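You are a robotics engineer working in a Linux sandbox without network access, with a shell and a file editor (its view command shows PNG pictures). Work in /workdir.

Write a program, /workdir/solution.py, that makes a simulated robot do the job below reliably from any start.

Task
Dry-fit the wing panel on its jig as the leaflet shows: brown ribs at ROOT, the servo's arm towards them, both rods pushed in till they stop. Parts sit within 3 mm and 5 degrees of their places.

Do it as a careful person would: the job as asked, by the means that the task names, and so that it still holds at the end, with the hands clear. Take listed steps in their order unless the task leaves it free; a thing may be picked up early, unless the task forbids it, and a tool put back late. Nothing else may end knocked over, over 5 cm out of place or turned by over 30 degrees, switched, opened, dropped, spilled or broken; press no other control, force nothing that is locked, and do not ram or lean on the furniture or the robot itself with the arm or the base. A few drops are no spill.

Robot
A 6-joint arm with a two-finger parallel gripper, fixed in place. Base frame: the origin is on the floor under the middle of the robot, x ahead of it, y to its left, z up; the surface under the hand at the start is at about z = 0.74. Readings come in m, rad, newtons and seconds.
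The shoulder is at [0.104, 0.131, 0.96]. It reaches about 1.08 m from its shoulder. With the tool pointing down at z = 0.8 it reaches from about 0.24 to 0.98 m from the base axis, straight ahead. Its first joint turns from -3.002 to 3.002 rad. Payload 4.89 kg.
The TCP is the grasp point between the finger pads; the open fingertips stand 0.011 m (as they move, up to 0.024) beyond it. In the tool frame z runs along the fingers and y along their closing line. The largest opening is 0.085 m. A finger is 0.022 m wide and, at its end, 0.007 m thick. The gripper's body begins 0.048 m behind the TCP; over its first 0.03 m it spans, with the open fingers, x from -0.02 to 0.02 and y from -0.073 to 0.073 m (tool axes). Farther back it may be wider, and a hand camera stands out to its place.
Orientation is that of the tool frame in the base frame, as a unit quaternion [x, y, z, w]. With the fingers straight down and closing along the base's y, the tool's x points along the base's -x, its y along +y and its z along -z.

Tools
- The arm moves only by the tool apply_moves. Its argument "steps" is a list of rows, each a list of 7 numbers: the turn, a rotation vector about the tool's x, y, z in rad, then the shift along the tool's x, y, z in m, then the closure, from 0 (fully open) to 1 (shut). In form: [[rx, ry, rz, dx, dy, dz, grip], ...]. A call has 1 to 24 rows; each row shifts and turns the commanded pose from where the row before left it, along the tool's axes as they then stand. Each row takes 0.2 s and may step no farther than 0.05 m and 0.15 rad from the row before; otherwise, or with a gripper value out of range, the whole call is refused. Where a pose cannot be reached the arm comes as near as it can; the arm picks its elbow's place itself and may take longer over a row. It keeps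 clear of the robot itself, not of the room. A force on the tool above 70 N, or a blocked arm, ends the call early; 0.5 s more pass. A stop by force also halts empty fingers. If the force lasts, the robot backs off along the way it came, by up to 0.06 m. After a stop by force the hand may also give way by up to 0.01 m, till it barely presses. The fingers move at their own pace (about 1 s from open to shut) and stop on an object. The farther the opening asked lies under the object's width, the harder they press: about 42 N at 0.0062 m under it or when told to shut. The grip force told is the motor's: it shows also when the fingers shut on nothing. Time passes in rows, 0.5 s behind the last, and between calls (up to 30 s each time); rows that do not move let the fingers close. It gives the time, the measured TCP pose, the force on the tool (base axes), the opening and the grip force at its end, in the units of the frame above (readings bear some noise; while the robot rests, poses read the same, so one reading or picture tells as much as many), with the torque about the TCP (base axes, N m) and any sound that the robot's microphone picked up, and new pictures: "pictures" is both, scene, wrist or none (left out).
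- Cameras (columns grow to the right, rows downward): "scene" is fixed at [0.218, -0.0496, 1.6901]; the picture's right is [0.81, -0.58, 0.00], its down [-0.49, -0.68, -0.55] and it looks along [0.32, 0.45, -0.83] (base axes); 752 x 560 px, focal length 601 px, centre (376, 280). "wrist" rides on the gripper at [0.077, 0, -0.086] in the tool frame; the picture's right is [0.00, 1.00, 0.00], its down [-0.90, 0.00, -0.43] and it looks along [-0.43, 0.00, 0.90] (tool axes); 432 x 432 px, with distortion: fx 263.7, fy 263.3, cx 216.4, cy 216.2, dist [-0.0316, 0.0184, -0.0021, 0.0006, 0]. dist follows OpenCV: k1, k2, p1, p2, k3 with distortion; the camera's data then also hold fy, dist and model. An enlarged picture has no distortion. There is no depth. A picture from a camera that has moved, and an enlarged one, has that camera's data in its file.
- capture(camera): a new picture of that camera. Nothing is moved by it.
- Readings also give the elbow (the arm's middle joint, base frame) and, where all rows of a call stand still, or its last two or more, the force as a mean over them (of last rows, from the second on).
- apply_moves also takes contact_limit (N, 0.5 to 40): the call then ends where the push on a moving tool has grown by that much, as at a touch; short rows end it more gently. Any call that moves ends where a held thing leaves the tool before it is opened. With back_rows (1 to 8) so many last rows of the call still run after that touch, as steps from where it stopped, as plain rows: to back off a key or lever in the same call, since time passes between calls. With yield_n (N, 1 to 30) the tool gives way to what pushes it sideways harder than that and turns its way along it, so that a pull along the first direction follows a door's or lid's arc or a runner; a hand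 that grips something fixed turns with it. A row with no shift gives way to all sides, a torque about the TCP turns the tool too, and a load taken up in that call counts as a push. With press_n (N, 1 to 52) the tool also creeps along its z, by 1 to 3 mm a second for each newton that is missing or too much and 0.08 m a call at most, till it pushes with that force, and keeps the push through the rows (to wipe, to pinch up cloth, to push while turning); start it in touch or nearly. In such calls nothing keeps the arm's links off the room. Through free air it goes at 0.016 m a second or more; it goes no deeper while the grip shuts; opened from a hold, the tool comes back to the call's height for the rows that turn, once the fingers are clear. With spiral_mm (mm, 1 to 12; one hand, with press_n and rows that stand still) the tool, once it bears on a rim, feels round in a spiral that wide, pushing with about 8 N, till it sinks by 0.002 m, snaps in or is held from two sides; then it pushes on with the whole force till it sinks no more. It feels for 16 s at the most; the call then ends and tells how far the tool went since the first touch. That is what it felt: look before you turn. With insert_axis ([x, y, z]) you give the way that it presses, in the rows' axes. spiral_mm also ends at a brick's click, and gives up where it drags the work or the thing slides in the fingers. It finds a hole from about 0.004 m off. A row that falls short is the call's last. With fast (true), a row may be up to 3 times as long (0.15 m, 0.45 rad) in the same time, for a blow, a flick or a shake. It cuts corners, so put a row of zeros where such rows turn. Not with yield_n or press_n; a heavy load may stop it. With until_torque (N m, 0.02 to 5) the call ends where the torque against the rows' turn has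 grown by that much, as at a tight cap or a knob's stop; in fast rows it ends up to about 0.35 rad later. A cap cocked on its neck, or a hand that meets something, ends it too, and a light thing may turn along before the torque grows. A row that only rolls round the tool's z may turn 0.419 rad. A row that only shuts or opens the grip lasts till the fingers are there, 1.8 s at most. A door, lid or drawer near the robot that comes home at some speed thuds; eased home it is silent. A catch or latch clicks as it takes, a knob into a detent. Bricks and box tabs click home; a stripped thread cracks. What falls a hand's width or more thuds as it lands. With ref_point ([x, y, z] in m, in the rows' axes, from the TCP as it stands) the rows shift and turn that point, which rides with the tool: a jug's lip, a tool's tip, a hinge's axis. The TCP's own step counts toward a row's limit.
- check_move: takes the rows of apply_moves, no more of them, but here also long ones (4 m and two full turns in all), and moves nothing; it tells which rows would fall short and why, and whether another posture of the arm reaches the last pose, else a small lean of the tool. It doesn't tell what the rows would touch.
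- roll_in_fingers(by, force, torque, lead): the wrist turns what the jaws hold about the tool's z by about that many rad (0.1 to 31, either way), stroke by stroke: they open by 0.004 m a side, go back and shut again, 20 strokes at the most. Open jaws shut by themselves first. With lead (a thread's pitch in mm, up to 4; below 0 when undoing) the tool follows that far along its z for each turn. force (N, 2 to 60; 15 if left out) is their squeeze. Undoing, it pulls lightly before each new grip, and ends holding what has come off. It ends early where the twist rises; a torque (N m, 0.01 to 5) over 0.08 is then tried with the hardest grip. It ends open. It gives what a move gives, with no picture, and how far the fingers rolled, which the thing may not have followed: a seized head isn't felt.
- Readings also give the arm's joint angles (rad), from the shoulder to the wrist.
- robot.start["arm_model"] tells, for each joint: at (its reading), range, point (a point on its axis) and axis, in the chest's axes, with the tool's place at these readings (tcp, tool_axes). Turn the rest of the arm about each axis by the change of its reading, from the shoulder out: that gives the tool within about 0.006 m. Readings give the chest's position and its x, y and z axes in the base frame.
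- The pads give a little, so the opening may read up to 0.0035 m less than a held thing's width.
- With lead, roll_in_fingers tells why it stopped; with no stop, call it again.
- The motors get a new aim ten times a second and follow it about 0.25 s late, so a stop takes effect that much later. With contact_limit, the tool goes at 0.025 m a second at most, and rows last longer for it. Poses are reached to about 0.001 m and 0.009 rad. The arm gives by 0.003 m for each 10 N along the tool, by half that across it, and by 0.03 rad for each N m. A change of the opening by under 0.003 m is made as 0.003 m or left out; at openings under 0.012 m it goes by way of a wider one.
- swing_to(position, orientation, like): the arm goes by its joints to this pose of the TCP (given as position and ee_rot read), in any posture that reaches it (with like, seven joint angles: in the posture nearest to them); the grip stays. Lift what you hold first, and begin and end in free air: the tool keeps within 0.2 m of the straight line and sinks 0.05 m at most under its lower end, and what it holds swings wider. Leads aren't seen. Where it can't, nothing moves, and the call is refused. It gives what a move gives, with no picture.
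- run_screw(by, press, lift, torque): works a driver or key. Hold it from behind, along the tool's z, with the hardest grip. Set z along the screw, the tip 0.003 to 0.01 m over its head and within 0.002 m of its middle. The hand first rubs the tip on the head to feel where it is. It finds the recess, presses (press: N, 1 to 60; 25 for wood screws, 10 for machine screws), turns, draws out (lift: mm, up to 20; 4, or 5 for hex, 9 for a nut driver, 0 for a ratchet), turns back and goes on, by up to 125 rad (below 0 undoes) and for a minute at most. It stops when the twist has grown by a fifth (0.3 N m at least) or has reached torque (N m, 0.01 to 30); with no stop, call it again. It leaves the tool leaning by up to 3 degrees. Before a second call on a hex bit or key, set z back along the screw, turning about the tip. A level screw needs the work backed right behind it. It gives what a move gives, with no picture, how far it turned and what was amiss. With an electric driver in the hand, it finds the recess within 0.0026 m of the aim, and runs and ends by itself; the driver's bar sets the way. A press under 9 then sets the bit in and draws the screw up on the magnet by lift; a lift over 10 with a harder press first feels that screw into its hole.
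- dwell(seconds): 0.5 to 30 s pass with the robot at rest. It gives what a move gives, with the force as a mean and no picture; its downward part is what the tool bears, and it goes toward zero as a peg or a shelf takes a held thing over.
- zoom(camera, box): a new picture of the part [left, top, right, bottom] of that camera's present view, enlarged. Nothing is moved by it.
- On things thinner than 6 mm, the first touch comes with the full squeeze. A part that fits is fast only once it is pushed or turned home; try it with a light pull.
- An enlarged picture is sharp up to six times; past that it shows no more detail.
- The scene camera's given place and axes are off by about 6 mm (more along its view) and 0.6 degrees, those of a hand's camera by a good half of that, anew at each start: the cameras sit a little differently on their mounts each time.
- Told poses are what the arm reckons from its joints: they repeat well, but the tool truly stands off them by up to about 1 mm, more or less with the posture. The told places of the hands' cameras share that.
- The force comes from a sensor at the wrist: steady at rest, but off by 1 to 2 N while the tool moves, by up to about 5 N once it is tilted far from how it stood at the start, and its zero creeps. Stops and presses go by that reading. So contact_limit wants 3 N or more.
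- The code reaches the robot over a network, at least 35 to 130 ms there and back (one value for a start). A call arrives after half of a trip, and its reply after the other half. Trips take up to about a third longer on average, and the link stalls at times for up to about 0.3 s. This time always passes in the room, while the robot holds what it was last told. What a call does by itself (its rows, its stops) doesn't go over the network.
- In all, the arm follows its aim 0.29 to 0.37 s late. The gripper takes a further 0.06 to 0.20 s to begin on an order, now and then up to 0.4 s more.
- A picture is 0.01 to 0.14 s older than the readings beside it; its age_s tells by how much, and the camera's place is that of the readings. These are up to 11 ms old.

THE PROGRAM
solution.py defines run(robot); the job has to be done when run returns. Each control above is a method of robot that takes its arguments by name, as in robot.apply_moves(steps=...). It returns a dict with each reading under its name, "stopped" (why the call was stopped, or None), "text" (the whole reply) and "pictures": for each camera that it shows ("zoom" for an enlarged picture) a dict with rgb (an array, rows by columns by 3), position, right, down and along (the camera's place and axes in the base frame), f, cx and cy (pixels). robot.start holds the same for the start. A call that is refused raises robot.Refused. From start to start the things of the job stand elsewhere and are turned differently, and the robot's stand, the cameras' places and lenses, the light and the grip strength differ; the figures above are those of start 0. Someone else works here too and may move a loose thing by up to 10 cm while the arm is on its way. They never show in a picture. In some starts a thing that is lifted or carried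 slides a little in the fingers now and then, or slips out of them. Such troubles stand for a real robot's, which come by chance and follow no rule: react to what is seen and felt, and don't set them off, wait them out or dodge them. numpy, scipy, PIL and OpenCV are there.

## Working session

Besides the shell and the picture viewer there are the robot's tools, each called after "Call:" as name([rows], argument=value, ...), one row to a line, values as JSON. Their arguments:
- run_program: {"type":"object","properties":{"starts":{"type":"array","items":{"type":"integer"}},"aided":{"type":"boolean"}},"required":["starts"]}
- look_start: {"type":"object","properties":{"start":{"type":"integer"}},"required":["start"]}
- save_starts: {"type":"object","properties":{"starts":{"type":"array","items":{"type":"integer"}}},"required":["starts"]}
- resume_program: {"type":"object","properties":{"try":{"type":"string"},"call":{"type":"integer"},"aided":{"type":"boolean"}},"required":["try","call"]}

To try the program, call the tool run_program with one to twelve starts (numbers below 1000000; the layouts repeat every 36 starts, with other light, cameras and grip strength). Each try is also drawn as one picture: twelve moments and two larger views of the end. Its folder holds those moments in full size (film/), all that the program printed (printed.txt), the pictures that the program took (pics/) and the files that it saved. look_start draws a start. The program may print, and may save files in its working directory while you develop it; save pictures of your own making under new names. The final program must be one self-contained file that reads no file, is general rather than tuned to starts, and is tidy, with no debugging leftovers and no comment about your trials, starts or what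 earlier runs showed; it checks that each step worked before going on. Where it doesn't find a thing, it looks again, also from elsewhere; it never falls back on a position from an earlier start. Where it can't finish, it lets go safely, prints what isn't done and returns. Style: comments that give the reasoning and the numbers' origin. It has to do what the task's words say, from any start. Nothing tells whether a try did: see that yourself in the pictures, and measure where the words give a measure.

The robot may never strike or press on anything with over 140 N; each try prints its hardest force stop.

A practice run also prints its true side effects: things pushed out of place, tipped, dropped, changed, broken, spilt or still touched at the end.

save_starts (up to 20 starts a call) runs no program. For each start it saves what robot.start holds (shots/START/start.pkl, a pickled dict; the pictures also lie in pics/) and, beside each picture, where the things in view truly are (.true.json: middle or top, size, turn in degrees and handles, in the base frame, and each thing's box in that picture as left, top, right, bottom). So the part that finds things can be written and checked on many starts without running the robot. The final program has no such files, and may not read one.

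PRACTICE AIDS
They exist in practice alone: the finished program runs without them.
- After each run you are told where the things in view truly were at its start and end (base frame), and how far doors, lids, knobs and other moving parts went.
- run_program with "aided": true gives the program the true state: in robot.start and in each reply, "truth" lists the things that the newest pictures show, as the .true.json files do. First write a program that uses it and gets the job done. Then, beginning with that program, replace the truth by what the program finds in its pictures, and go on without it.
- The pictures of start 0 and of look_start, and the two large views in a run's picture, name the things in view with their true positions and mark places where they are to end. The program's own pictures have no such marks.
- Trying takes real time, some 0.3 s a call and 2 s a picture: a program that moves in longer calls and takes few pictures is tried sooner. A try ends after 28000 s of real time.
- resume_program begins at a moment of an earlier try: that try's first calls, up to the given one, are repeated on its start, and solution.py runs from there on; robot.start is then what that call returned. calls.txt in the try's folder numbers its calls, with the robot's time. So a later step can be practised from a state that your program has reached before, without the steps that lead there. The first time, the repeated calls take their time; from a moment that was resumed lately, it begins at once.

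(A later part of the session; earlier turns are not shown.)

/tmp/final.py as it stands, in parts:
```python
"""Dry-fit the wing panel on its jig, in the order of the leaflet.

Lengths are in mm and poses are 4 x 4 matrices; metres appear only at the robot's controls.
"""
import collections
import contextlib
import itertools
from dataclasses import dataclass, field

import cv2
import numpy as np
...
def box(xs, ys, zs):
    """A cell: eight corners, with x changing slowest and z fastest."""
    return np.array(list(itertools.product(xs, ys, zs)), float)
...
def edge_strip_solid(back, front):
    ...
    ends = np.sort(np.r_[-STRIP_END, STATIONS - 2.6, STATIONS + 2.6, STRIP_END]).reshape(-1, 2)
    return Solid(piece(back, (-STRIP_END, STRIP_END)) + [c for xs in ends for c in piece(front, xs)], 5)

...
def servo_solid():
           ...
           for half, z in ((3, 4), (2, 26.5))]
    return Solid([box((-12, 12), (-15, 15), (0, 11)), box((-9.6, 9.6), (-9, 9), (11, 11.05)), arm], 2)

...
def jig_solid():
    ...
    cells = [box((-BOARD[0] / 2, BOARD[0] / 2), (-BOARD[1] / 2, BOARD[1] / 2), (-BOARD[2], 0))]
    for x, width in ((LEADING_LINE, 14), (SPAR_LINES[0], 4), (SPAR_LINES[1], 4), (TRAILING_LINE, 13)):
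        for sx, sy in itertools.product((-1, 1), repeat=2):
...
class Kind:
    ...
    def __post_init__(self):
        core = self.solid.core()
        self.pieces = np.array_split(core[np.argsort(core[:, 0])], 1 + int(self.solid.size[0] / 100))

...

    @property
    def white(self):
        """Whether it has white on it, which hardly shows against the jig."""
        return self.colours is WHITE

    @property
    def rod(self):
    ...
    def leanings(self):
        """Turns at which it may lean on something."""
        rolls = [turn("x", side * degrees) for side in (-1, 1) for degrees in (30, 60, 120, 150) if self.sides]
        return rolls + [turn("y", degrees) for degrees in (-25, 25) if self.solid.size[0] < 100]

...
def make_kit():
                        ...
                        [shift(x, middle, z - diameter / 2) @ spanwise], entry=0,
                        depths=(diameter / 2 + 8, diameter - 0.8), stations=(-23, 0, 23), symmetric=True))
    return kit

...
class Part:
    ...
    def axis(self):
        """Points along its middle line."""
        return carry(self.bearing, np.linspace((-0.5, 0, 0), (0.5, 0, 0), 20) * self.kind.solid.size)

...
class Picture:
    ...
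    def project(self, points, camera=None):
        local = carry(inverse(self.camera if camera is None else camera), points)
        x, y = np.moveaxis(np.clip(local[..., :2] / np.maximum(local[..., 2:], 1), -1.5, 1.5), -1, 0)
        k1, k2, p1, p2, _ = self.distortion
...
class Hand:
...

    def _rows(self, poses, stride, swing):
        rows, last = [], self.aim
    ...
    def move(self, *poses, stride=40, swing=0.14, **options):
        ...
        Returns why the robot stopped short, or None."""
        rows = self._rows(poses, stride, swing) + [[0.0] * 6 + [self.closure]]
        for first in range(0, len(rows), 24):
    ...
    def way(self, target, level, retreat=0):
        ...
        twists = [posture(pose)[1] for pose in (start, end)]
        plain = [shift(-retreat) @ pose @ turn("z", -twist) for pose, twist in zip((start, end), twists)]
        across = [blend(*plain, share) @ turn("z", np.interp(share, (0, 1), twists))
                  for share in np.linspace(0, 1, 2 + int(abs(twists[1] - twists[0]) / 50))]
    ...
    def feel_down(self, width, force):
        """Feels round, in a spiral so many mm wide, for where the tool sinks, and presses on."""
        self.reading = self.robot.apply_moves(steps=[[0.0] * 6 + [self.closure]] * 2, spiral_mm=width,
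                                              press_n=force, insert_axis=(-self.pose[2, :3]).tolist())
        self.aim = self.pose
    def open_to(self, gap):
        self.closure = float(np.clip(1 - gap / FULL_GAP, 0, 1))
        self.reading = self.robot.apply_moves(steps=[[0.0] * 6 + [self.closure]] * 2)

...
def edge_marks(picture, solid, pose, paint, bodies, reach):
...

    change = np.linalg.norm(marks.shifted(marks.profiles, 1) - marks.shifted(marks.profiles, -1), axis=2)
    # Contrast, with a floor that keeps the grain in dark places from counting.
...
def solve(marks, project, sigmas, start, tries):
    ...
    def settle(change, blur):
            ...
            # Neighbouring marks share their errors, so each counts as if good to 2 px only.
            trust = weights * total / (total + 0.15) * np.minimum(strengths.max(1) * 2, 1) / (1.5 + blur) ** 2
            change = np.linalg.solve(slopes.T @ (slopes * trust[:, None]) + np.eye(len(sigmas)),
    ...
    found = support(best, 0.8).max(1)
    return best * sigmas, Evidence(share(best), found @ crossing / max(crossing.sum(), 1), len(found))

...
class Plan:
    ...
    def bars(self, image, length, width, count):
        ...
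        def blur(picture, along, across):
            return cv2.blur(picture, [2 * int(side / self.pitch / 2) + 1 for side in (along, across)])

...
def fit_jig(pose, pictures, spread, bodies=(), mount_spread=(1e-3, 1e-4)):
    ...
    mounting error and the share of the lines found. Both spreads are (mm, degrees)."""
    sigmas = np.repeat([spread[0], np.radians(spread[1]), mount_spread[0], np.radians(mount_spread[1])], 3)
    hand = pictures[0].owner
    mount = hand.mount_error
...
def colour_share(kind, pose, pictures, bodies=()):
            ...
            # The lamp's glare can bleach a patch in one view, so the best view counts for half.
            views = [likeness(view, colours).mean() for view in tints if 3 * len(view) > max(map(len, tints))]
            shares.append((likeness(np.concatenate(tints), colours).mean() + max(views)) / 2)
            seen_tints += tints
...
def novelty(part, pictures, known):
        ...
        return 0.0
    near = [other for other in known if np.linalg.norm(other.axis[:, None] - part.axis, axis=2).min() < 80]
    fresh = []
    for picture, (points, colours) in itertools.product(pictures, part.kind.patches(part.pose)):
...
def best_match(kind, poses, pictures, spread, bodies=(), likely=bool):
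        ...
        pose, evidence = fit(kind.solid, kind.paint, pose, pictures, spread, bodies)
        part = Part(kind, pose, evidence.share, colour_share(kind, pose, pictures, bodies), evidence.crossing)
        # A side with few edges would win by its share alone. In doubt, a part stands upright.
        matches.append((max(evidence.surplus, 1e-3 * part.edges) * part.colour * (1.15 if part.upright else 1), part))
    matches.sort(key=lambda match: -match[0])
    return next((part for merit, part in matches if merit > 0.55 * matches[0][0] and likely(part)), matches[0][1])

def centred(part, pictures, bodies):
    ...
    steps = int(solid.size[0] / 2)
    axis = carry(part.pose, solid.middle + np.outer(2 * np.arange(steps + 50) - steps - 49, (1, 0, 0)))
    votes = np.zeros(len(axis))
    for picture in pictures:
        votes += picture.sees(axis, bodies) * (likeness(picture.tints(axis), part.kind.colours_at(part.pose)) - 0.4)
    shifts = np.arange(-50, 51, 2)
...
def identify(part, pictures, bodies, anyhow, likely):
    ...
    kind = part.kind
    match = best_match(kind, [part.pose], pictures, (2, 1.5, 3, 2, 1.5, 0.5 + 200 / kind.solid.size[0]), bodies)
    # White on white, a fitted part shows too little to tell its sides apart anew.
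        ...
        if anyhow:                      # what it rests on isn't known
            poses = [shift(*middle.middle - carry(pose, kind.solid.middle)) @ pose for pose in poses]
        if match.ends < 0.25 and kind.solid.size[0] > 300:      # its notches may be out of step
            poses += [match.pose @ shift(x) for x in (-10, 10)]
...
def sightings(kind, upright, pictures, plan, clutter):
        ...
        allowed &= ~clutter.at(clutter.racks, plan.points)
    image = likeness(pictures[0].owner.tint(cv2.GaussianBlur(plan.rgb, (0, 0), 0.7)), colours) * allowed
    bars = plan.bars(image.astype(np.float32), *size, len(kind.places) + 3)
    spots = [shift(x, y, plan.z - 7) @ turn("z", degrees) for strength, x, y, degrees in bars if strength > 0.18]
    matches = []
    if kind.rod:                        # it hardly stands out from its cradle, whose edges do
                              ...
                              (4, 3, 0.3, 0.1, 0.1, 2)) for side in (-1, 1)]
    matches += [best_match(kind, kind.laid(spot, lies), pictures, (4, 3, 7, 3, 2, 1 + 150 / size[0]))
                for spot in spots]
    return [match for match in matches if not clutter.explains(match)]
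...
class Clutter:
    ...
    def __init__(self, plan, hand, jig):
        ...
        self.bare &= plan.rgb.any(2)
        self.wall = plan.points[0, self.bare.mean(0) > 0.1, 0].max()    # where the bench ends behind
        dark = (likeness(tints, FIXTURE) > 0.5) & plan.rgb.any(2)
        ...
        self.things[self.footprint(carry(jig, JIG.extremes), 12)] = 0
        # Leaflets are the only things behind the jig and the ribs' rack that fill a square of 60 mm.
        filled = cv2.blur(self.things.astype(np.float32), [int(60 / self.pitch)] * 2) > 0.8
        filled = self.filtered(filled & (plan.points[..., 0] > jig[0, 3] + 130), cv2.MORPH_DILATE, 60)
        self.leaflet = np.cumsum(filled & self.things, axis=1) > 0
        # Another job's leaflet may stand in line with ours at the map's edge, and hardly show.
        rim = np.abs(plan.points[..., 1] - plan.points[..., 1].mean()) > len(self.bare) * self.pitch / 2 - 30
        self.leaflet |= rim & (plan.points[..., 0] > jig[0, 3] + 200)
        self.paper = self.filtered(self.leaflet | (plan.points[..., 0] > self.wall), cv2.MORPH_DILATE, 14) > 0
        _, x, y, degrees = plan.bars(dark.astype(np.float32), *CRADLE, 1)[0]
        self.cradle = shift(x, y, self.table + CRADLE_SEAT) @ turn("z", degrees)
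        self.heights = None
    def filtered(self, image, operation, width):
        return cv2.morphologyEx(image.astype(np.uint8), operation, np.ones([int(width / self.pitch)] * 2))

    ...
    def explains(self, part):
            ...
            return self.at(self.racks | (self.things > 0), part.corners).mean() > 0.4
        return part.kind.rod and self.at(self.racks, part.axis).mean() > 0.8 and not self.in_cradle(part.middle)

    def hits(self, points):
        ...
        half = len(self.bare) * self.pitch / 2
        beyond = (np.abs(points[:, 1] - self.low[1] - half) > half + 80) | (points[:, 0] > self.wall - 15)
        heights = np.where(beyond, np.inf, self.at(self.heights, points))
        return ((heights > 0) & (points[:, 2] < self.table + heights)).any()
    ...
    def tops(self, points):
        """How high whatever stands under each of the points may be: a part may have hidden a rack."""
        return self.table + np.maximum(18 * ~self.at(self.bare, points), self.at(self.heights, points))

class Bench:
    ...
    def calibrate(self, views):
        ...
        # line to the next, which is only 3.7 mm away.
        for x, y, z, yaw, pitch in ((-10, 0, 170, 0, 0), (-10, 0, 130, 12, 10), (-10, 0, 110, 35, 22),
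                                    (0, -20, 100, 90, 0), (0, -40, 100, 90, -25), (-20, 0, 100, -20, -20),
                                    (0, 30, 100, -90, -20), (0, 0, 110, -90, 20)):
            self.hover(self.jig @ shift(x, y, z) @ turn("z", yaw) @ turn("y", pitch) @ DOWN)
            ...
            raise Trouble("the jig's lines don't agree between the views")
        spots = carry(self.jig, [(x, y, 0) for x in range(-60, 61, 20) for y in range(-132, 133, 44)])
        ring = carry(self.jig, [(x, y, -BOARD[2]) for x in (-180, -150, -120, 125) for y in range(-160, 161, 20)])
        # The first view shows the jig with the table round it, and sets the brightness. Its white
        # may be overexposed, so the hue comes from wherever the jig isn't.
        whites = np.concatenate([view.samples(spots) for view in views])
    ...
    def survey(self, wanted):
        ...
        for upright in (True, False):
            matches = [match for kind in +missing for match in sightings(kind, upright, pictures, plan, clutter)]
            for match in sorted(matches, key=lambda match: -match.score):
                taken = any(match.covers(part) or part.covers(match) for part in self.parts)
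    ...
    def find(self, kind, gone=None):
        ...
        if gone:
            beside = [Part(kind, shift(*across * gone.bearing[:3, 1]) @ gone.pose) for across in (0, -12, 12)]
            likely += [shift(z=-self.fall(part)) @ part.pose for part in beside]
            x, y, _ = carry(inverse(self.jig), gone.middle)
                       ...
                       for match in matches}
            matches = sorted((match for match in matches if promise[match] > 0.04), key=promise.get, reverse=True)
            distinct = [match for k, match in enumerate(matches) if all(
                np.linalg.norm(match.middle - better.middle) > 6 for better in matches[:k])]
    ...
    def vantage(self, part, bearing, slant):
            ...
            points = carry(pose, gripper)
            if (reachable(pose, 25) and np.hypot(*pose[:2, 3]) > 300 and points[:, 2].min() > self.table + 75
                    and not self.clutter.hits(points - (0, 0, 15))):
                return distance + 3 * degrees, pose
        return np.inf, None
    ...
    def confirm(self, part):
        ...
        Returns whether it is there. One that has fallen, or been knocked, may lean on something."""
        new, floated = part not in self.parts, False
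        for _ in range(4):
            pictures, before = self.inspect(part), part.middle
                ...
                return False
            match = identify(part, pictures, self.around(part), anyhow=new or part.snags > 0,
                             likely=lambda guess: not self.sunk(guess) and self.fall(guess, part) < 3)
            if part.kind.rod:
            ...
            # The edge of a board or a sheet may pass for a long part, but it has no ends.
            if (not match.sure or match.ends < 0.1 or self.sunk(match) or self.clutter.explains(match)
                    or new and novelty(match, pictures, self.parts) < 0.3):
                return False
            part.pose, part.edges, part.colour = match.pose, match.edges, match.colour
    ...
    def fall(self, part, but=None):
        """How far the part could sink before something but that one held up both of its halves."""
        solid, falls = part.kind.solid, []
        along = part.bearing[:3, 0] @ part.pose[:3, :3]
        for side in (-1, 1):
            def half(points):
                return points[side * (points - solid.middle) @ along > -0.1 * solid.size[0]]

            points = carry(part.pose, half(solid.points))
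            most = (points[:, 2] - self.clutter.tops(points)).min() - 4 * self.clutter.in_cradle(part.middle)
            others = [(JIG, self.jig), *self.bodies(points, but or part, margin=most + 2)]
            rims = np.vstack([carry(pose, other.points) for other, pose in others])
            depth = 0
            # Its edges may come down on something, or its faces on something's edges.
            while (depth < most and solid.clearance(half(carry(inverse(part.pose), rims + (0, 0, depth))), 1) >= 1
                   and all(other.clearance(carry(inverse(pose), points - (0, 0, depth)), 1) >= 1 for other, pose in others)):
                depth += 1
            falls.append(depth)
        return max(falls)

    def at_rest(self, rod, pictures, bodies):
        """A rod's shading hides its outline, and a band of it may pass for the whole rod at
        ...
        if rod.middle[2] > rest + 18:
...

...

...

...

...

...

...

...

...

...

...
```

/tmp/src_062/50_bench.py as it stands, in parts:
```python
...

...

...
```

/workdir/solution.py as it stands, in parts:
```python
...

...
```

```bash
cd /workdir; cat > /tmp/wrap.py <<'E'
import glob
files={f:open(f).read() for f in sorted(glob.glob('/workdir/src/[0-9]*.py'))}
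def sub(a,b):
    hits=[f for f,s in files.items() if a in s]
    assert len(hits)==1 and files[hits[0]].count(a)==1,(a,hits)
    files[hits[0]]=files[hits[0]].replace(a,b)

sub('''"""Dry-fit the wing panel on its jig, in the order of the leaflet.

Lengths''','''"""Dry-fit the wing panel on its jig, in the order of the leaflet.

The leaflet's order is: slotted spars, edge strips, servo tray, servo, brown ribs, pale ribs, tip
plate, top spars, rods. There is no depth camera, so everything is measured by fitting solid models
to the edges in the wrist camera's pictures. The jig's printed lines give its pose and calibrate
that camera. After a survey of the bench, each part is looked at closely, laid ready if need be,
taken, measured in the fingers, lined up and lowered by feel. It counts as fitted only once a new
look shows it in its place; a part that was moved or has slipped is looked for and taken again.

Lengths''')
sub('''    return Solid(piece(back, (-STRIP_END, STRIP_END)) + [c for xs in ends for c in piece(front, xs)], 5)''',
'''    teeth = [cell for xs in ends for cell in piece(front, xs)]
    return Solid(piece(back, (-STRIP_END, STRIP_END)) + teeth, 5)''')
sub('''    return Solid([box((-12, 12), (-15, 15), (0, 11)), box((-9.6, 9.6), (-9, 9), (11, 11.05)), arm], 2)''',
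'''    case, label = box((-12, 12), (-15, 15), (0, 11)), box((-9.6, 9.6), (-9, 9), (11, 11.05))
    return Solid([case, label, arm], 2)''')
sub('''    for x, width in ((LEADING_LINE, 14), (SPAR_LINES[0], 4), (SPAR_LINES[1], 4), (TRAILING_LINE, 13)):''',
'''    for x, width in zip((LEADING_LINE, *SPAR_LINES, TRAILING_LINE), (14, 4, 4, 13)):''')
sub('''        core = self.solid.core()
        self.pieces = np.array_split(core[np.argsort(core[:, 0])], 1 + int(self.solid.size[0] / 100))''',
'''        # Every 100 mm of a long part has to show its colours, or a shorter thing might pass for it.
        core, count = self.solid.core(), 1 + int(self.solid.size[0] / 100)
        self.pieces = np.array_split(core[np.argsort(core[:, 0])], count)''')
sub('''        rolls = [turn("x", side * degrees) for side in (-1, 1) for degrees in (30, 60, 120, 150) if self.sides]''',
'''        rolls = [turn("x", side * degrees)
                 for side in (-1, 1) for degrees in (30, 60, 120, 150) if self.sides]''')
sub('''                        depths=(diameter / 2 + 8, diameter - 0.8), stations=(-23, 0, 23), symmetric=True))''',
'''                        depths=(diameter / 2 + 8, diameter - 0.8), stations=(-23, 0, 23),
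                        symmetric=True))''')
sub('''        return carry(self.bearing, np.linspace((-0.5, 0, 0), (0.5, 0, 0), 20) * self.kind.solid.size)''',
'''        shares = np.linspace((-0.5, 0, 0), (0.5, 0, 0), 20)
        return carry(self.bearing, shares * self.kind.solid.size)''')
sub('''        x, y = np.moveaxis(np.clip(local[..., :2] / np.maximum(local[..., 2:], 1), -1.5, 1.5), -1, 0)''',
'''        slopes = np.clip(local[..., :2] / np.maximum(local[..., 2:], 1), -1.5, 1.5)
        x, y = np.moveaxis(slopes, -1, 0)''')
sub('''        plain = [shift(-retreat) @ pose @ turn("z", -twist) for pose, twist in zip((start, end), twists)]''',
'''        plain = [shift(-retreat) @ pose @ turn("z", -twist)
                 for pose, twist in zip((start, end), twists)]''')
sub('''        self.reading = self.robot.apply_moves(steps=[[0.0] * 6 + [self.closure]] * 2, spiral_mm=width,
                                              press_n=force, insert_axis=(-self.pose[2, :3]).tolist())''',
'''        self.reading = self.robot.apply_moves(steps=[self._rest] * 2, spiral_mm=width, press_n=force,
                                              insert_axis=(-self.pose[2, :3]).tolist())''')
sub('''        self.reading = self.robot.apply_moves(steps=[[0.0] * 6 + [self.closure]] * 2)''',
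'''        self.reading = self.robot.apply_moves(steps=[self._rest] * 2)''')
sub('''        rows = self._rows(poses, stride, swing) + [[0.0] * 6 + [self.closure]]''',
'''        rows = self._rows(poses, stride, swing) + [self._rest]''')
sub('''    def _rows(self, poses, stride, swing):''','''    @property
    def _rest(self):
        """A row that stands still."""
        return [0.0] * 6 + [self.closure]

    def _rows(self, poses, stride, swing):''')
sub('''apply_moves(steps=[self._rest] * 2, spiral_mm=width, press_n=force,
                                              insert_axis=(-self.pose[2, :3]).tolist())''',
'''apply_moves(steps=[self._rest] * 2, spiral_mm=width,
                                              press_n=force, insert_axis=down)''')
sub('''and presses on."""
''','''and presses on."""
        down = (-self.pose[2, :3]).tolist()
''')
sub('''    change = np.linalg.norm(marks.shifted(marks.profiles, 1) - marks.shifted(marks.profiles, -1), axis=2)''',
'''    ahead, behind = marks.shifted(marks.profiles, 1), marks.shifted(marks.profiles, -1)
    change = np.linalg.norm(ahead - behind, axis=2)''')
sub('''            trust = weights * total / (total + 0.15) * np.minimum(strengths.max(1) * 2, 1) / (1.5 + blur) ** 2''',
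'''            trust = (weights * total / (total + 0.15) * np.minimum(strengths.max(1) * 2, 1)
                     / (1.5 + blur) ** 2)''')
sub('''    return best * sigmas, Evidence(share(best), found @ crossing / max(crossing.sum(), 1), len(found))''',
'''    evidence = Evidence(share(best), found @ crossing / max(crossing.sum(), 1), len(found))
    return best * sigmas, evidence''')
sub('''            return cv2.blur(picture, [2 * int(side / self.pitch / 2) + 1 for side in (along, across)])''',
'''            sides = [2 * int(side / self.pitch / 2) + 1 for side in (along, across)]
            return cv2.blur(picture, sides)''')
sub('''    sigmas = np.repeat([spread[0], np.radians(spread[1]), mount_spread[0], np.radians(mount_spread[1])], 3)''',
'''    sigmas = np.repeat([spread[0], np.radians(spread[1]),
                        mount_spread[0], np.radians(mount_spread[1])], 3)''')
sub('''            views = [likeness(view, colours).mean() for view in tints if 3 * len(view) > max(map(len, tints))]''',
'''            views = [likeness(view, colours).mean() for view in tints
                     if 3 * len(view) > max(map(len, tints))]''')
sub('''    near = [other for other in known if np.linalg.norm(other.axis[:, None] - part.axis, axis=2).min() < 80]''',
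'''    near = [other for other in known
            if np.linalg.norm(other.axis[:, None] - part.axis, axis=2).min() < 80]''')
sub('''        part = Part(kind, pose, evidence.share, colour_share(kind, pose, pictures, bodies), evidence.crossing)''',
'''        colour = colour_share(kind, pose, pictures, bodies)
        part = Part(kind, pose, evidence.share, colour, evidence.crossing)''')
sub('''        matches.append((max(evidence.surplus, 1e-3 * part.edges) * part.colour * (1.15 if part.upright else 1), part))''',
'''        merit = max(evidence.surplus, 1e-3 * part.edges) * colour * (1.15 if part.upright else 1)
        matches.append((merit, part))''')
sub('''    return next((part for merit, part in matches if merit > 0.55 * matches[0][0] and likely(part)), matches[0][1])''',
'''    top, best = matches[0]
    return next((part for merit, part in matches if merit > 0.55 * top and likely(part)), best)''')
sub('''    axis = carry(part.pose, solid.middle + np.outer(2 * np.arange(steps + 50) - steps - 49, (1, 0, 0)))''',
'''    along = 2 * np.arange(steps + 50) - steps - 49
    axis = carry(part.pose, solid.middle + np.outer(along, (1, 0, 0)))''')
sub('''        votes += picture.sees(axis, bodies) * (likeness(picture.tints(axis), part.kind.colours_at(part.pose)) - 0.4)''',
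'''        alike = likeness(picture.tints(axis), part.kind.colours_at(part.pose))
        votes += picture.sees(axis, bodies) * (alike - 0.4)''')
sub('''    match = best_match(kind, [part.pose], pictures, (2, 1.5, 3, 2, 1.5, 0.5 + 200 / kind.solid.size[0]), bodies)''',
'''    spread = (2, 1.5, 3, 2, 1.5, 0.5 + 200 / kind.solid.size[0])
    match = best_match(kind, [part.pose], pictures, spread, bodies)''')
sub('''            poses = [shift(*middle.middle - carry(pose, kind.solid.middle)) @ pose for pose in poses]''',
'''            poses = [shift(*middle.middle - carry(pose, kind.solid.middle)) @ pose
                     for pose in poses]''')
sub('''    image = likeness(pictures[0].owner.tint(cv2.GaussianBlur(plan.rgb, (0, 0), 0.7)), colours) * allowed''',
'''    tints = pictures[0].owner.tint(cv2.GaussianBlur(plan.rgb, (0, 0), 0.7))
    image = likeness(tints, colours) * allowed''')
sub('''    spots = [shift(x, y, plan.z - 7) @ turn("z", degrees) for strength, x, y, degrees in bars if strength > 0.18]''',
'''    spots = [shift(x, y, plan.z - 7) @ turn("z", degrees)
             for strength, x, y, degrees in bars if strength > 0.18]''')
sub('''    matches += [best_match(kind, kind.laid(spot, lies), pictures, (4, 3, 7, 3, 2, 1 + 150 / size[0]))
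                for spot in spots]''',
'''    spread = (4, 3, 7, 3, 2, 1 + 150 / size[0])
    matches += [best_match(kind, kind.laid(spot, lies), pictures, spread) for spot in spots]''')
sub('''.max()    # where the bench ends behind''','''.max()    # the bench's far edge''')
sub('''        # Leaflets are the only things behind the jig and the ribs' rack that fill a square of 60 mm.''',
'''        # Behind the jig and the ribs' rack, only leaflets fill a square of 60 mm.
        x, y, _ = np.moveaxis(plan.points, -1, 0)''')
sub('''(plan.points[..., 0] > jig[0, 3] + 130)''','''(x > jig[0, 3] + 130)''')
sub('''np.abs(plan.points[..., 1] - plan.points[..., 1].mean())''','''np.abs(y - y.mean())''')
sub('''(plan.points[..., 0] > jig[0, 3] + 200)''','''(x > jig[0, 3] + 200)''')
sub('''(plan.points[..., 0] > self.wall)''','''(x > self.wall)''')
sub('''        _, x, y, degrees = plan.bars(dark.astype(np.float32), *CRADLE, 1)[0]
        self.cradle = shift(x, y, self.table + CRADLE_SEAT) @ turn("z", degrees)''',
'''        _, *spot, degrees = plan.bars(dark.astype(np.float32), *CRADLE, 1)[0]
        self.cradle = shift(*spot, self.table + CRADLE_SEAT) @ turn("z", degrees)''')
sub('''        return cv2.morphologyEx(image.astype(np.uint8), operation, np.ones([int(width / self.pitch)] * 2))''',
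'''        square = np.ones([int(width / self.pitch)] * 2)
        return cv2.morphologyEx(image.astype(np.uint8), operation, square)''')
sub('''        return part.kind.rod and self.at(self.racks, part.axis).mean() > 0.8 and not self.in_cradle(part.middle)''',
'''        return (part.kind.rod and self.at(self.racks, part.axis).mean() > 0.8
                and not self.in_cradle(part.middle))''')
sub('''        beyond = (np.abs(points[:, 1] - self.low[1] - half) > half + 80) | (points[:, 0] > self.wall - 15)
''','''        beyond = np.abs(points[:, 1] - self.low[1] - half) > half + 80
        beyond |= points[:, 0] > self.wall - 15
''')
sub('''        """How high whatever stands under each of the points may be: a part may have hidden a rack."""
        return self.table + np.maximum(18 * ~self.at(self.bare, points), self.at(self.heights, points))''',
'''        """How high whatever stands under each point may be: a part may have hidden a rack."""
        racks = 18 * ~self.at(self.bare, points)
        return self.table + np.maximum(racks, self.at(self.heights, points))''')
sub('''        for x, y, z, yaw, pitch in ((-10, 0, 170, 0, 0), (-10, 0, 130, 12, 10), (-10, 0, 110, 35, 22),
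                                    (0, -20, 100, 90, 0), (0, -40, 100, 90, -25), (-20, 0, 100, -20, -20),
                                    (0, 30, 100, -90, -20), (0, 0, 110, -90, 20)):''',
'''        stands = ((-10, 0, 170, 0, 0), (-10, 0, 130, 12, 10), (-10, 0, 110, 35, 22),
                  (0, -20, 100, 90, 0), (0, -40, 100, 90, -25), (-20, 0, 100, -20, -20),
                  (0, 30, 100, -90, -20), (0, 0, 110, -90, 20))
        for x, y, z, yaw, pitch in stands:''')
sub('''        spots = carry(self.jig, [(x, y, 0) for x in range(-60, 61, 20) for y in range(-132, 133, 44)])
        ring = carry(self.jig, [(x, y, -BOARD[2]) for x in (-180, -150, -120, 125) for y in range(-160, 161, 20)])''',
'''        spots = carry(self.jig, [(x, y, 0) for x in range(-60, 61, 20)
                                 for y in range(-132, 133, 44)])
        ring = carry(self.jig, [(x, y, -BOARD[2]) for x in (-180, -150, -120, 125)
                                for y in range(-160, 161, 20)])''')
sub('''            matches = [match for kind in +missing for match in sightings(kind, upright, pictures, plan, clutter)]''',
'''            matches = [match for kind in +missing
                       for match in sightings(kind, upright, pictures, plan, clutter)]''')
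sub('''            beside = [Part(kind, shift(*across * gone.bearing[:3, 1]) @ gone.pose) for across in (0, -12, 12)]''',
'''            beside = [Part(kind, shift(*across * gone.bearing[:3, 1]) @ gone.pose)
                      for across in (0, -12, 12)]''')
sub('''            matches = sorted((match for match in matches if promise[match] > 0.04), key=promise.get, reverse=True)''',
'''            matches = sorted((match for match in matches if promise[match] > 0.04),
                             key=promise.get, reverse=True)''')
sub('''            if (reachable(pose, 25) and np.hypot(*pose[:2, 3]) > 300 and points[:, 2].min() > self.table + 75
''','''            if (reachable(pose, 25) and np.hypot(*pose[:2, 3]) > 300
                    and points[:, 2].min() > self.table + 75
''')
sub('''        new, floated = part not in self.parts, False
''','''        def likely(guess):
            return not self.sunk(guess) and self.fall(guess, part) < 3

        new, floated = part not in self.parts, False
''')
sub('''            match = identify(part, pictures, self.around(part), anyhow=new or part.snags > 0,
                             likely=lambda guess: not self.sunk(guess) and self.fall(guess, part) < 3)''',
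'''            match = identify(part, pictures, self.around(part), new or part.snags > 0, likely)''')
sub('''            if (not match.sure or match.ends < 0.1 or self.sunk(match) or self.clutter.explains(match)
''','''            if (not match.sure or match.ends < 0.1 or self.sunk(match)
                    or self.clutter.explains(match)
''')
sub('''        solid, falls = part.kind.solid, []
        along = part.bearing[:3, 0] @ part.pose[:3, :3]
        for side in (-1, 1):
            def half(points):
                return points[side * (points - solid.middle) @ along > -0.1 * solid.size[0]]

            points = carry(part.pose, half(solid.points))
            most = (points[:, 2] - self.clutter.tops(points)).min() - 4 * self.clutter.in_cradle(part.middle)
            others = [(JIG, self.jig), *self.bodies(points, but or part, margin=most + 2)]
            rims = np.vstack([carry(pose, other.points) for other, pose in others])
            depth = 0
            # Its edges may come down on something, or its faces on something's edges.
            while (depth < most and solid.clearance(half(carry(inverse(part.pose), rims + (0, 0, depth))), 1) >= 1
                   and all(other.clearance(carry(inverse(pose), points - (0, 0, depth)), 1) >= 1 for other, pose in others)):
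                depth += 1
            falls.append(depth)
        return max(falls)
''','''        along = part.bearing[:3, 0] @ part.pose[:3, :3]
        return max(self.half_fall(part, side * along, but or part) for side in (-1, 1))

    def half_fall(self, part, along, but):
        """The same for the half, and a tenth more, that lies along this direction in its axes."""
        solid = part.kind.solid

        def half(points):
            return points[(points - solid.middle) @ along > -0.1 * solid.size[0]]

        def free(depth):
            """Its edges may come down on something, or its faces on something's edges."""
            sink = (0, 0, depth)
            return solid.clearance(half(carry(inverse(part.pose), rims + sink)), 1) >= 1 and all(
                other.clearance(carry(inverse(pose), points - sink), 1) >= 1
                for other, pose in others)

        points = carry(part.pose, half(solid.points))
        most = (points[:, 2] - self.clutter.tops(points)).min()
        most -= 4 * self.clutter.in_cradle(part.middle)         # higher than the other racks
        others = [(JIG, self.jig), *self.bodies(points, but, margin=most + 2)]
        rims = np.vstack([carry(pose, other.points) for other, pose in others])
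        depth = 0
        while depth < most and free(depth):
            depth += 1
        return depth
''')
sub('''        on_map = self.clutter.at(self.clutter.bare, points) | (points[:, 0] < self.clutter.low[0] + 30)
        return on_map.mean()''','''        clutter = self.clutter
        bare = clutter.at(clutter.bare, points) | (points[:, 0] < clutter.low[0] + 30)
        return bare.mean()''')
sub('''        return (np.abs(carry(inverse(self.jig), part.axis)[:, :2]) > np.divide(BOARD[:2], 2) + margin).any(1).all()''',
'''        points = carry(inverse(self.jig), part.axis)[:, :2]
        return (np.abs(points) > np.divide(BOARD[:2], 2) + margin).any(1).all()''')
sub('''"""Ground frames on bare table in front of the jig, with room for the part and the fingers."""''',
'''"""Ground frames on bare table before the jig, with room for the part and the fingers."""''')
sub('''        patch = np.array([(x, y, 0) for x in np.linspace(-half, half, 30) for y in range(-40, 41, 8)])''',
'''        patch = [(x, y, 0) for x in np.linspace(-half, half, 30) for y in range(-40, 41, 8)]''')
sub('''                yield from grips_at(part, bearing, station, between, abs(station - centre) / 12 + way / 45)''',
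'''                cost = abs(station - centre) / 12 + way / 45
                yield from grips_at(part, bearing, station, between, cost)''')
sub('''    rim = between[np.abs(between[:, 1] - between[:, 1].mean()) > 0.3 * np.ptp(between[:, 1]), 2].max(initial=bottom)''',
'''    outer = np.abs(between[:, 1] - between[:, 1].mean()) > 0.3 * np.ptp(between[:, 1])
    rim = between[outer, 2].max(initial=bottom)''')
sub('''    for (rank, depth), flip, pitch, side in itertools.product(enumerate(depths), (0, 180), pitches, sides):''',
'''    choices = itertools.product(enumerate(depths), (0, 180), pitches, sides)
    for (rank, depth), flip, pitch, side in choices:''')
sub('''"""Poses at which the shut gripper's tips bear on the part's top, nearest to its middle first."""''',
'''"""Poses at which the shut gripper's tips bear on the part's top, the most central first."""''')
sub('''    under_tips = np.array(list(itertools.product((-9, 0, 9), range(-6, 7, 2), np.arange(-30, 30, 0.5))))
    for station, way in itertools.product(sorted(part.kind.stations, key=abs)[:9], (0, 180, 90, 270)):''',
'''    under_tips = box((-9, 0, 9), range(-6, 7, 2), np.arange(-30, 30, 0.5))
    stations = sorted(part.kind.stations, key=abs)[:9]
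    for station, way in itertools.product(stations, (0, 180, 90, 270)):''')
sub('''    """A cell: eight corners, with x changing slowest and z fastest."""''',
'''    """A grid of points, with x changing slowest and z fastest. Two of each make a cell."""''')
sub('''            if gripper.clearance(carry(shift(z=4) @ inverse(pose) @ part.pose, solid.points), 3) > 1.5:''',
'''            # With the part 4 mm farther off, none of the gripper may be near it.
            points = carry(shift(z=4) @ inverse(pose) @ part.pose, solid.points)
            if gripper.clearance(points, 3) > 1.5:''')
sub('''    room = 3.0
    for solid, place in [(JIG, bench.jig), *bench.bodies(points[points[:, 2] < pose[2, 3] + 50], but=part)]:''',
'''    room, lowest = 3.0, points[points[:, 2] < pose[2, 3] + 50]
    for solid, place in [(JIG, bench.jig), *bench.bodies(lowest, but=part)]:''')
sub('''    others = np.vstack([carry(inverse(pose) @ place, solid.points) for solid, place in bench.around(part)])''',
'''    others = np.vstack([carry(inverse(pose) @ place, solid.points)
                        for solid, place in bench.around(part)])''')
sub('''        cost, grip.opening = min((crowding(bench, part, pose, gap) + (grip.width + 12 - gap) / 4, gap)
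                                 for gap in (grip.width + 12, grip.release))''',
'''        wide = grip.width + 12          # 6 mm a side, if there is room for it
        cost, grip.opening = min((crowding(bench, part, pose, gap) + (wide - gap) / 4, gap)
                                 for gap in (wide, grip.release))''')
sub('''            costs = [crowding(bench, part, goal @ grip.tool, grip.release) + abs(posture(goal @ grip.tool)[1]) / 200
                     if reachable(shift(z=70) @ goal @ grip.tool) else np.inf for goal in goals]''',
'''            costs = [crowding(bench, part, tool, grip.release) + abs(posture(tool)[1]) / 200
                     if reachable(shift(z=70) @ tool) else np.inf
                     for tool in (goal @ grip.tool for goal in goals)]''')
sub('''        match = best_match(kind, [part.pose], [hand.picture()], (0.5, 0.7, 0.4, 1, 0.2, 0.3), bench.around(part))''',
'''        match = best_match(kind, [part.pose], [hand.picture()], (0.5, 0.7, 0.4, 1, 0.2, 0.3),
                           bench.around(part))''')
sub('''            raise self.snag(part, part.squared @ grip.approach, f"the {kind.name} is no longer where it was")''',
'''            raise self.snag(part, part.squared @ grip.approach,
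                            f"the {kind.name} is no longer where it was")''')
sub('''f"the fingers met something on their way down to the {kind.name}")''','''f"the fingers met something on the way to the {kind.name}")''')
sub('''        hanging = max(-(np.vstack([load, hand.gripper(hand.gap).points]) @ tool[2, :3]).min() for tool in tools)''',
'''        moving = np.vstack([load, hand.gripper(hand.gap).points])
        hanging = max(-(moving @ tool[2, :3]).min() for tool in tools)''')
sub('''        top = max([bench.jig[2, 3] + 14, *[carry(at, body.extremes)[:, 2].max() for body, at in near]])''',
'''        tops = [carry(at, body.extremes)[:, 2].max() for body, at in near]
        top = max([bench.jig[2, 3] + 14, *tops])''')
sub('''        slid = [best_match(kind, [shift(z=-slide) @ pose], [picture], (1, 0.2, 1.2, 0.5, 1, 0.2)) for slide in slides]
        best = max([match, *slid], key=lambda other: other.edges * (margin if other is match else 1))''',
'''        slid = [best_match(kind, [shift(z=-slide) @ pose], [picture], (1, 0.2, 1.2, 0.5, 1, 0.2))
                for slide in slides]
        best = max([match, *slid], key=lambda fit: fit.edges * (margin if fit is match else 1))'''.replace('lambda fit: fit.edges * (margin if fit is','lambda one: one.edges * (margin if one is'))
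sub('''        jig, score = fit_jig(bench.jig, [picture], (0.25, 0.04), bench.bodies(carry(bench.jig, JIG.extremes)))''',
'''        fitted = bench.bodies(carry(bench.jig, JIG.extremes))
        jig, _ = fit_jig(bench.jig, [picture], (0.25, 0.04), fitted)''')
sub('''jig)[:3], score, "miss"''','''jig)[:3], _, "miss"''')
sub('''"""A pose over bare table for the held part, in the first of the lies that the hand can give it."""''',
'''"""A pose on bare table for the held part, in the first lie that the hand can give it."""''')
sub('''            self.held = foot @ turn("z", 180 * (self.held[0, 0] > 0)) @ inverse(DOWN) @ shift(-station)''',
'''            way = turn("z", 180 * (self.held[0, 0] > 0))
            self.held = foot @ way @ inverse(DOWN) @ shift(-station)''')
sub('''        stop = hand.move(touch, shift(*way) @ touch, stride=max(0.9, np.linalg.norm(way) / 20), press_n=4, contact_limit=12)
        debug("pressed", stop, hand.force''','''        stride = max(0.9, np.linalg.norm(way) / 20)             # it has to fit into one call
        hand.move(touch, shift(*way) @ touch, stride=stride, press_n=4, contact_limit=12)
        debug("pressed", hand.reading["stopped"], hand.force''')
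sub('''        ground = shift(z=bench.table - part.ground[2, 3]) @ part.ground @ turn("z", 0 if forward else 180)''',
'''        ground = part.ground @ turn("z", 0 if forward else 180)
        ground[2, 3] = bench.table''')
sub('''        start = min([ground @ shift(0, edge - gap / 2, top) @ turn("z", way) @ DOWN @ shift(z=-fingertip(gap))
                     for way in (0, 180)], key=lambda pose: abs(posture(pose)[1]))''',
'''        tips = ground @ shift(0, edge - gap / 2, top)
        start = min([tips @ turn("z", way) @ DOWN @ shift(z=-fingertip(gap)) for way in (0, 180)],
                    key=lambda pose: abs(posture(pose)[1]))''')
sub('''as far as it will slide. The pads grip it better than the bench."""''','''as far as it will slide. Pads grip it better than the bench."""''')
sub('''        plumb = [grip for grip in grips_on(part) if (part.squared @ grip.approach)[:3, 2] @ part.bearing[:3, 2] < -0.999]''',
'''        plumb = [grip for grip in grips_on(part)
                 if (part.squared @ grip.approach)[:3, 2] @ part.bearing[:3, 2] < -0.999]''')
sub('''            return (passed[:, 0].min() > bench.clutter.low[0] - 60 and not bench.clutter.hits(passed)
                    and bench.clutter.rack_inroad(passed) < bench.clutter.rack_inroad(points) + 2''',
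'''            return (passed[:, 0].min() > clutter.low[0] - 60 and not clutter.hits(passed)
                    and clutter.rack_inroad(passed) < clutter.rack_inroad(points) + 2''')
sub('''        hand, bench = self.hand, self.bench
        # Raised a little''','''        hand, bench, clutter = self.hand, self.bench, self.bench.clutter
        # Raised a little''')
sub('''            costs = [grip.cost + crowding(bench, part, pose, grip.width + 12) + wariness(part, pose, grip.width + 12)
''','''            costs = [grip.cost + crowding(bench, part, pose, grip.width + 12)
                     + wariness(part, pose, grip.width + 12)
''')
sub('''        bearings = np.add.outer([heading(bench.jig), heading(part.bearing)], (0, 90, 180, 270)).ravel()
        ways = [carry(turn("z", degrees), (length, 0, 0)) for length in (10, 22, 45, 90) for degrees in bearings]''',
'''        bearings = np.add.outer([heading(bench.jig), heading(part.bearing)], (0, 90, 180, 270))
        ways = [carry(turn("z", degrees), (length, 0, 0))
                for length in (10, 22, 45, 90) for degrees in bearings.flat]''')
sub('''            if all(np.isfinite(crowding(bench, part, shift(*share * way) @ press, 0)) for share in (0, 0.5, 1)):''',
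'''            if all(np.isfinite(crowding(bench, part, shift(*share * way) @ press, 0))
                   for share in (0, 0.5, 1)):''')
sub('''        """Lays aside a part that stands within a finger's room (14 mm), or else drags the part clear."""
        points = carry(part.pose, part.kind.solid.points)
        if not self.lay_aside(part, lambda other: other.kind.solid.clearance(carry(inverse(other.pose), points), 14) < 14):
''','''        """Lays aside a part within a finger's room (14 mm) of this one, or else drags this one."""
        def too_near(other):
            points = carry(inverse(other.pose) @ part.pose, part.kind.solid.points)
            return other.kind.solid.clearance(points, 14) < 14

        if not self.lay_aside(part, too_near):
''')
sub('''            lies = [frame((turn("y", degrees) @ DOWN @ held)[:3, :3]) for degrees in range(-60, 61, 6)]''',
'''            lies = [frame((turn("y", degrees) @ DOWN @ held)[:3, :3])
                    for degrees in range(-60, 61, 6)]''')
sub('''                return max(np.degrees(np.arccos(min(pitched(inverse(grip.tool))[0][2, 2], 1))) - 50, 0) / 2''',
'''                best = pitched(inverse(grip.tool))[0]
                return max(np.degrees(np.arccos(min(best[2, 2], 1))) - 50, 0) / 2''')
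sub('''            stop = hand.move(shift(*(ROD_START - ROD_LEFT) * forward) @ start, stride=1.5, contact_limit=5)''',
'''            hand.move(shift(*(ROD_START - ROD_LEFT) * forward) @ start, stride=1.5, contact_limit=5)''')
sub('''debug("thread", stop and stop[:40], hand.force, gone)''','''debug("thread", (hand.reading["stopped"] or "")[:40], hand.force, gone)''')
sub('''        return (carry(place, part.kind.solid.middle) - carry(inverse(self.bench.jig), part.middle))[1]''',
'''        seen = carry(inverse(self.bench.jig), part.middle)
        return (carry(place, part.kind.solid.middle) - seen)[1]''')
sub('''        stop = hand.move(shift(*(8 + left + 5 * kind.rod) * forward) @ behind, stride=1, contact_limit=5)''',
'''        way = 8 + left + 5 * kind.rod                           # a rod is aimed past its stop
        stop = hand.move(shift(*way * forward) @ behind, stride=1, contact_limit=5)''')
sub('''            part.snags // 4, part is not self.last, not part.upright, np.linalg.norm(part.middle - bench.jig[:3, 3])))''',
'''            part.snags // 4, part is not self.last, not part.upright,
            np.linalg.norm(part.middle - bench.jig[:3, 3])))''')
sub('''            if not any((later.min(0) < outline.max(0) - 2).all() and (later.max(0) > outline.min(0) + 2).all()
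''','''            low, high = outline.min(0) + 2, outline.max(0) - 2
            if not any((later.min(0) < high).all() and (later.max(0) > low).all()
''')
sub('''        print(f"Stopped: {trouble}. Not fitted: {', '.join(kind.name for kind, _ in job.left_to_do())}.")''',
'''        left = ", ".join(kind.name for kind, _ in job.left_to_do())
        print(f"Stopped: {trouble}. Not fitted: {left}.")''')
sub('''        left = self.offsets(place)[1][:, 2].max()
        debug("down", 0, left)
        return left''','''        """How high the held part's highest corner stands over its place."""
        return self.offsets(place)[1][:, 2].max()''')
sub('''        left = self.height_over(place)
        if not 1.8''','''        left = self.height_over(place)
        debug("down", 0, left)
        if not 1.8''')
sub('''            if left < guided:
''','''            debug("down", 0, left)
            if left < guided:
''')
for f,s in files.items(): open(f,'w').write(s)
E
python3 /tmp/wrap.py && python3 dev/strip.py /tmp/final.py; awk 'length($0)>100{print NR": "$0}' /tmp/final.py; wc /tmp/final.py
```

```text
  2338  15035 119724 /tmp/final.py
```

```bash
cd /workdir; cat > dev/lint.py <<'E'
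import ast,sys,re,builtins,symtable
src=open(sys.argv[1]).read(); tree=ast.parse(src)
for fn in ast.walk(tree):
    if isinstance(fn,ast.FunctionDef):
        st={n.id for n in ast.walk(fn) if isinstance(n,ast.Name) and isinstance(n.ctx,ast.Store)}|{a.arg for a in fn.args.args}
        ld={n.id for n in ast.walk(fn) if isinstance(n,ast.Name) and isinstance(n.ctx,ast.Load)}
        u=st-ld-{'_','self'}
        if u: print('unused in',fn.name,fn.lineno,u)
names=[n.name for n in ast.walk(tree) if isinstance(n,(ast.FunctionDef,ast.ClassDef))]
names+=[t.id for n in tree.body if isinstance(n,ast.Assign) for x in n.targets for t in ast.walk(x) if isinstance(t,ast.Name)]
names+=[n.attr for n in ast.walk(tree) if isinstance(n,ast.Attribute) and isinstance(n.ctx,ast.Store)]
loads=[n.id for n in ast.walk(tree) if isinstance(n,ast.Name) and isinstance(n.ctx,ast.Load)]+[n.attr for n in ast.walk(tree) if isinstance(n,ast.Attribute) and isinstance(n.ctx,ast.Load)]
print('never used:',[n for n in set(names) if n not in loads])
top=symtable.symtable(src,'s','exec'); G={s.get_name() for s in top.get_symbols() if s.is_assigned() or s.is_imported() or s.is_namespace()}
def walk(t):
    for s in t.get_symbols():
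        if s.is_global() and s.is_referenced() and s.get_name() not in G and not hasattr(builtins,s.get_name()): print('undefined',t.get_name(),s.get_name())
    for c in t.get_children(): walk(c)
walk(top)
for w in ('debug','open\\(','pickle','truth','start [0-9]','trial','runs?\\b','TODO'):
    for i,l in enumerate(src.split('\n')):
        if re.search(w,l): print(w,i+1,l)
E
python3 dev/lint.py /tmp/final.py; grep -n -B2 -A2 '^$' /tmp/final.py | head -0; python3 - <<'E'
import re
s=open('/tmp/final.py').read()
print([s[:m.start()].count('\n') for m in re.finditer(r'\n\n\n\n',s)])
# top-level defs without two blank lines before
L=s.split('\n')
for i,l in enumerate(L):
    if re.match(r'(def|class|@data|# -----)',l) and i>2 and not L[i-1].startswith(('@','#')) and not (L[i-1]=='' and L[i-2]=='' or L[i-2].startswith('# ---')): print(i+1,l)
E
```

```text
unused in paint 329 {'points'}
unused in paint 375 {'pose'}
never used: ['__init__', '__post_init__', 'run', 'wrap']
start [0-9] 2151         # The fingers are 22 mm wide, and start 8 mm behind the tail. Behind a top spar they
runs?\b 505         """Whether the other's middle line runs through this part's spot, at about its height."""
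runs?\b 2328 def run(robot):
[]
1581 # ---------------------------------------------------------------------------------------------
```

```bash
cd /workdir; grep -n "wrap(" dev/*.py src/*.py | head; cat > /tmp/wrap2.py <<'E'
import glob
files={f:open(f).read() for f in sorted(glob.glob('/workdir/src/[0-9]*.py'))}
def sub(a,b):
    hits=[f for f,s in files.items() if a in s]
    assert len(hits)==1 and files[hits[0]].count(a)==1,(a,hits)
    files[hits[0]]=files[hits[0]].replace(a,b)
sub('''def wrap(degrees):
    return (degrees + 180) % 360 - 180


''','')
files['/workdir/src/50_bench.py']=files['/workdir/src/50_bench.py'].rstrip('\n')+'\n\n\n'
sub('''        stop = (hand.move(shift(z=min(over, 45))''','''        # The force reading is off by 2 N on the move, so 4 N is the lightest touch that tells.
        stop = (hand.move(shift(z=min(over, 45))''')
sub('''            self.line_up(over @ shift(along, across), (0.35, 0.35, 1.5), (2, -2, 5))''',
'''            # Slots and guides leave 0.25 to 0.4 mm of play a side; their bevels take up the rest.
            self.line_up(over @ shift(along, across), (0.35, 0.35, 1.5), (2, -2, 5))''')
sub('''        self.sight((4, 8, 12), 1.12)''','''        self.sight((4, 8, 12), 1.12)    # a fit finds a part from 2 mm off, hence steps of 4''')
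sub('''            if tries[id(place)] > 30:''','''            # Finding, righting and fitting a part that has fallen takes up to ten steps.
            if tries[id(place)] > 30:''')
sub('''    def check_hold(self):
''','''    def check_hold(self):
        """Makes sure by the opening, which the pads' give blurs by 3 mm, that the part is held."""
''')
sub('''    def let_go(self):
''','''    def let_go(self):
        """Opens just enough, and rises straight up until the fingertips clear the tallest part."""
''')
sub('''    def paint(self, pose, points, tints):
        return np.where''','''    def paint(self, pose, points, tints):
        """The arm begins 13 mm from the case's middle."""
        return np.where''')
sub('''    score, x, y, degrees = plan.bars(white''','''    # A board scores near 1 less what its print takes away; no other thing is white all over.
    score, x, y, degrees = plan.bars(white''')
sub('''    def plan(self, pictures, area, height):
''','''    def plan(self, pictures, area, height):
        """A plan at this height over the table, with three cells to a rib's thickness."""
''')
sub('''        if part.kind.rod:
            return part.let_in''','''        if part.kind.rod:
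            return part.let_in''')
for f,s in files.items(): open(f,'w').write(s)
E
python3 /tmp/wrap2.py && python3 dev/strip.py && python3 dev/lint.py solution.py; awk 'length($0)>100{print NR": "$0}' solution.py; tail -32 solution.py; cp solution.py /tmp/final_v1.py
```

```text
dev/o_bench.py:22:        d=(m.middle-r.middle)@r.bearing[:3,:3]; a=wrap(heading(m.bearing)-heading(r.bearing)); a=min(abs(a),abs(wrap(a+180))) if k.symmetric else abs(a)
src/00_head.py:83:def wrap(degrees):
unused in paint 325 {'points'}
unused in paint 371 {'pose'}
never used: ['__init__', 'run', '__post_init__']
start [0-9] 2156         # The fingers are 22 mm wide, and start 8 mm behind the tail. Behind a top spar they
runs?\b 502         """Whether the other's middle line runs through this part's spot, at about its height."""
runs?\b 2334 def run(robot):
                if self.left_to_do():
                    self.work_on(kind, place)
                    self.in_doubt |= not self.left_to_do()
                else:
                    self.audit()
            except Mishap as mishap:
                if str(mishap) not in self.mishaps:
                    print(f"Trying again: {mishap}.")
                self.mishaps.add(str(mishap))
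                self.free_hand()

    def withdraw(self):
        """Leaves the hand open and well over everything."""
        hand = self.hand
        if self.bench.clutter:
            self.free_hand()
            with contextlib.suppress(Mishap):
                self.bench.hover(self.bench.jig @ shift(-60, 0, 250) @ DOWN)
        hand.open_to(FULL_GAP)


def run(robot):
    job = Job(robot)
    try:
        job.bench.calibrate(job.bench.find_jig())
        job.bench.survey([kind for kind, _ in job.steps])
        job.assemble()
        print("The wing panel is dry-fitted.")
    except (Trouble, robot.Refused) as trouble:
        left = ", ".join(kind.name for kind, _ in job.left_to_do())
        print(f"Stopped: {trouble}. Not fitted: {left}.")
    job.withdraw()
```

```bash
cd /workdir; python3 - <<'E'
import sys; sys.path.insert(0,'dev')
from ed import sub
sub('src/40_search.py','''    # A board scores near 1 less what its print takes away; no other thing is white all over.
''','''    # The score is how much whiter the oblong is than what lies round it, from 0 to 1.
''')
E
python3 dev/strip.py; cat /tmp/src_062/[0-9]*.py dev/dbg.py > /tmp/old_b.py; cat solution.py dev/dbg.py > /tmp/new_b.py
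cat > /tmp/cmp.py <<'E'
import sys,os,glob,importlib,numpy as np
from scipy.spatial.transform import Rotation as R
sys.path.insert(0,'/tmp'); os.makedirs('/tmp/cmpd',exist_ok=True); os.chdir('/tmp/cmpd')
class Mock:
    Refused=RuntimeError; n=0; truth=None
    def __init__(s): s.p=np.array([.45,0,1.0]); s.R=R.from_quat([0,1,0,0]); s.gap=.085; s.log=[]; s.start=s.rd(None); s.first=True
    def rd(s,st): return dict(position=s.p.tolist(),ee_rot=s.R.as_quat().tolist(),finger_gap=s.gap,force=[0,0,0],grip_force=0,stopped=st,time_s=0)
    def apply_moves(s,steps,**o):
        s.log.append((np.round(steps,6).tolist(),o))
        for r in steps: s.p=s.p+s.R.apply(r[3:6]); s.R=s.R*R.from_rotvec(r[:3]); s.gap=max(.0852*(1-r[6]),.004)
        return s.rd('touch' if o.get('contact_limit')==3 else None)
def trial(M,pk):
    m=Mock(); job=M.Job(m); M.restore(job,pk); job.hand.aim=job.hand.pose; b=job.bench; out=[]
    for p in b.parts:
        out.append((p.kind.name,b.fall(p),b.fall(M.Part(p.kind,M.shift(z=15)@p.pose),p),b.off_jig(p,0),b.on_bare_table(p),len(list(b.free_spots(p))),b.clutter.explains(p)))
    seen=set()
    for p in [p for p in b.parts if p.place is None]:
        if p.kind.name in seen: continue
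        seen.add(p.kind.name)
        g=M.choose_grip(b,p,[b.jig@p.kind.places[0]]); out.append(g and round(g.cost,5))
        out.append(np.round(list(M.presses_on(p,job.hand.gripper(0))),5).tolist())
        if p.kind.name in('servo tray','leading edge strip','pale rib'):
            pose=p.pose.copy()
            for f in (job.drag,job.roll_over):
                try: out.append(f(p))
                except M.Mishap as e: out.append(str(e))
                p.pose=pose.copy()
            b.confirm=lambda part:True; job.lay_ready=lambda part:out.append('lay '+part.kind.name); d=job.drag; job.drag=lambda part:out.append('drag')
            job.make_room(p); job.drag=d
    return out,m.log
import old_b,new_b
for pk in [sorted(glob.glob('/workdir/runs/062_start%d/s*.pkl'%s),key=lambda f:int(f.split('/s')[-1][:-4]))[k] for s,k in((73,0),(89,3),(86,16))]:
    a,b=trial(old_b,pk),trial(new_b,pk); print(pk,a[0]==b[0],a[1]==b[1],len(a[0]),len(a[1]),[x for x in b[0] if isinstance(x,(str,bool))])
E
time python3 /tmp/cmp.py
```

```text
/workdir/runs/062_start73/s61.pkl True True 49 15 [False, 'drag', False, 'drag', False, 'drag']
/workdir/runs/062_start89/s114.pkl True True 49 10 ['there is no room for the fingers round the pale rib', False, 'drag', False, 'drag', False, 'drag']
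/workdir/runs/062_start86/s339.pkl True True 31 6 [False, 'drag']
real	1m10.119s
user	1m20.945s
sys	0m0.171s
```

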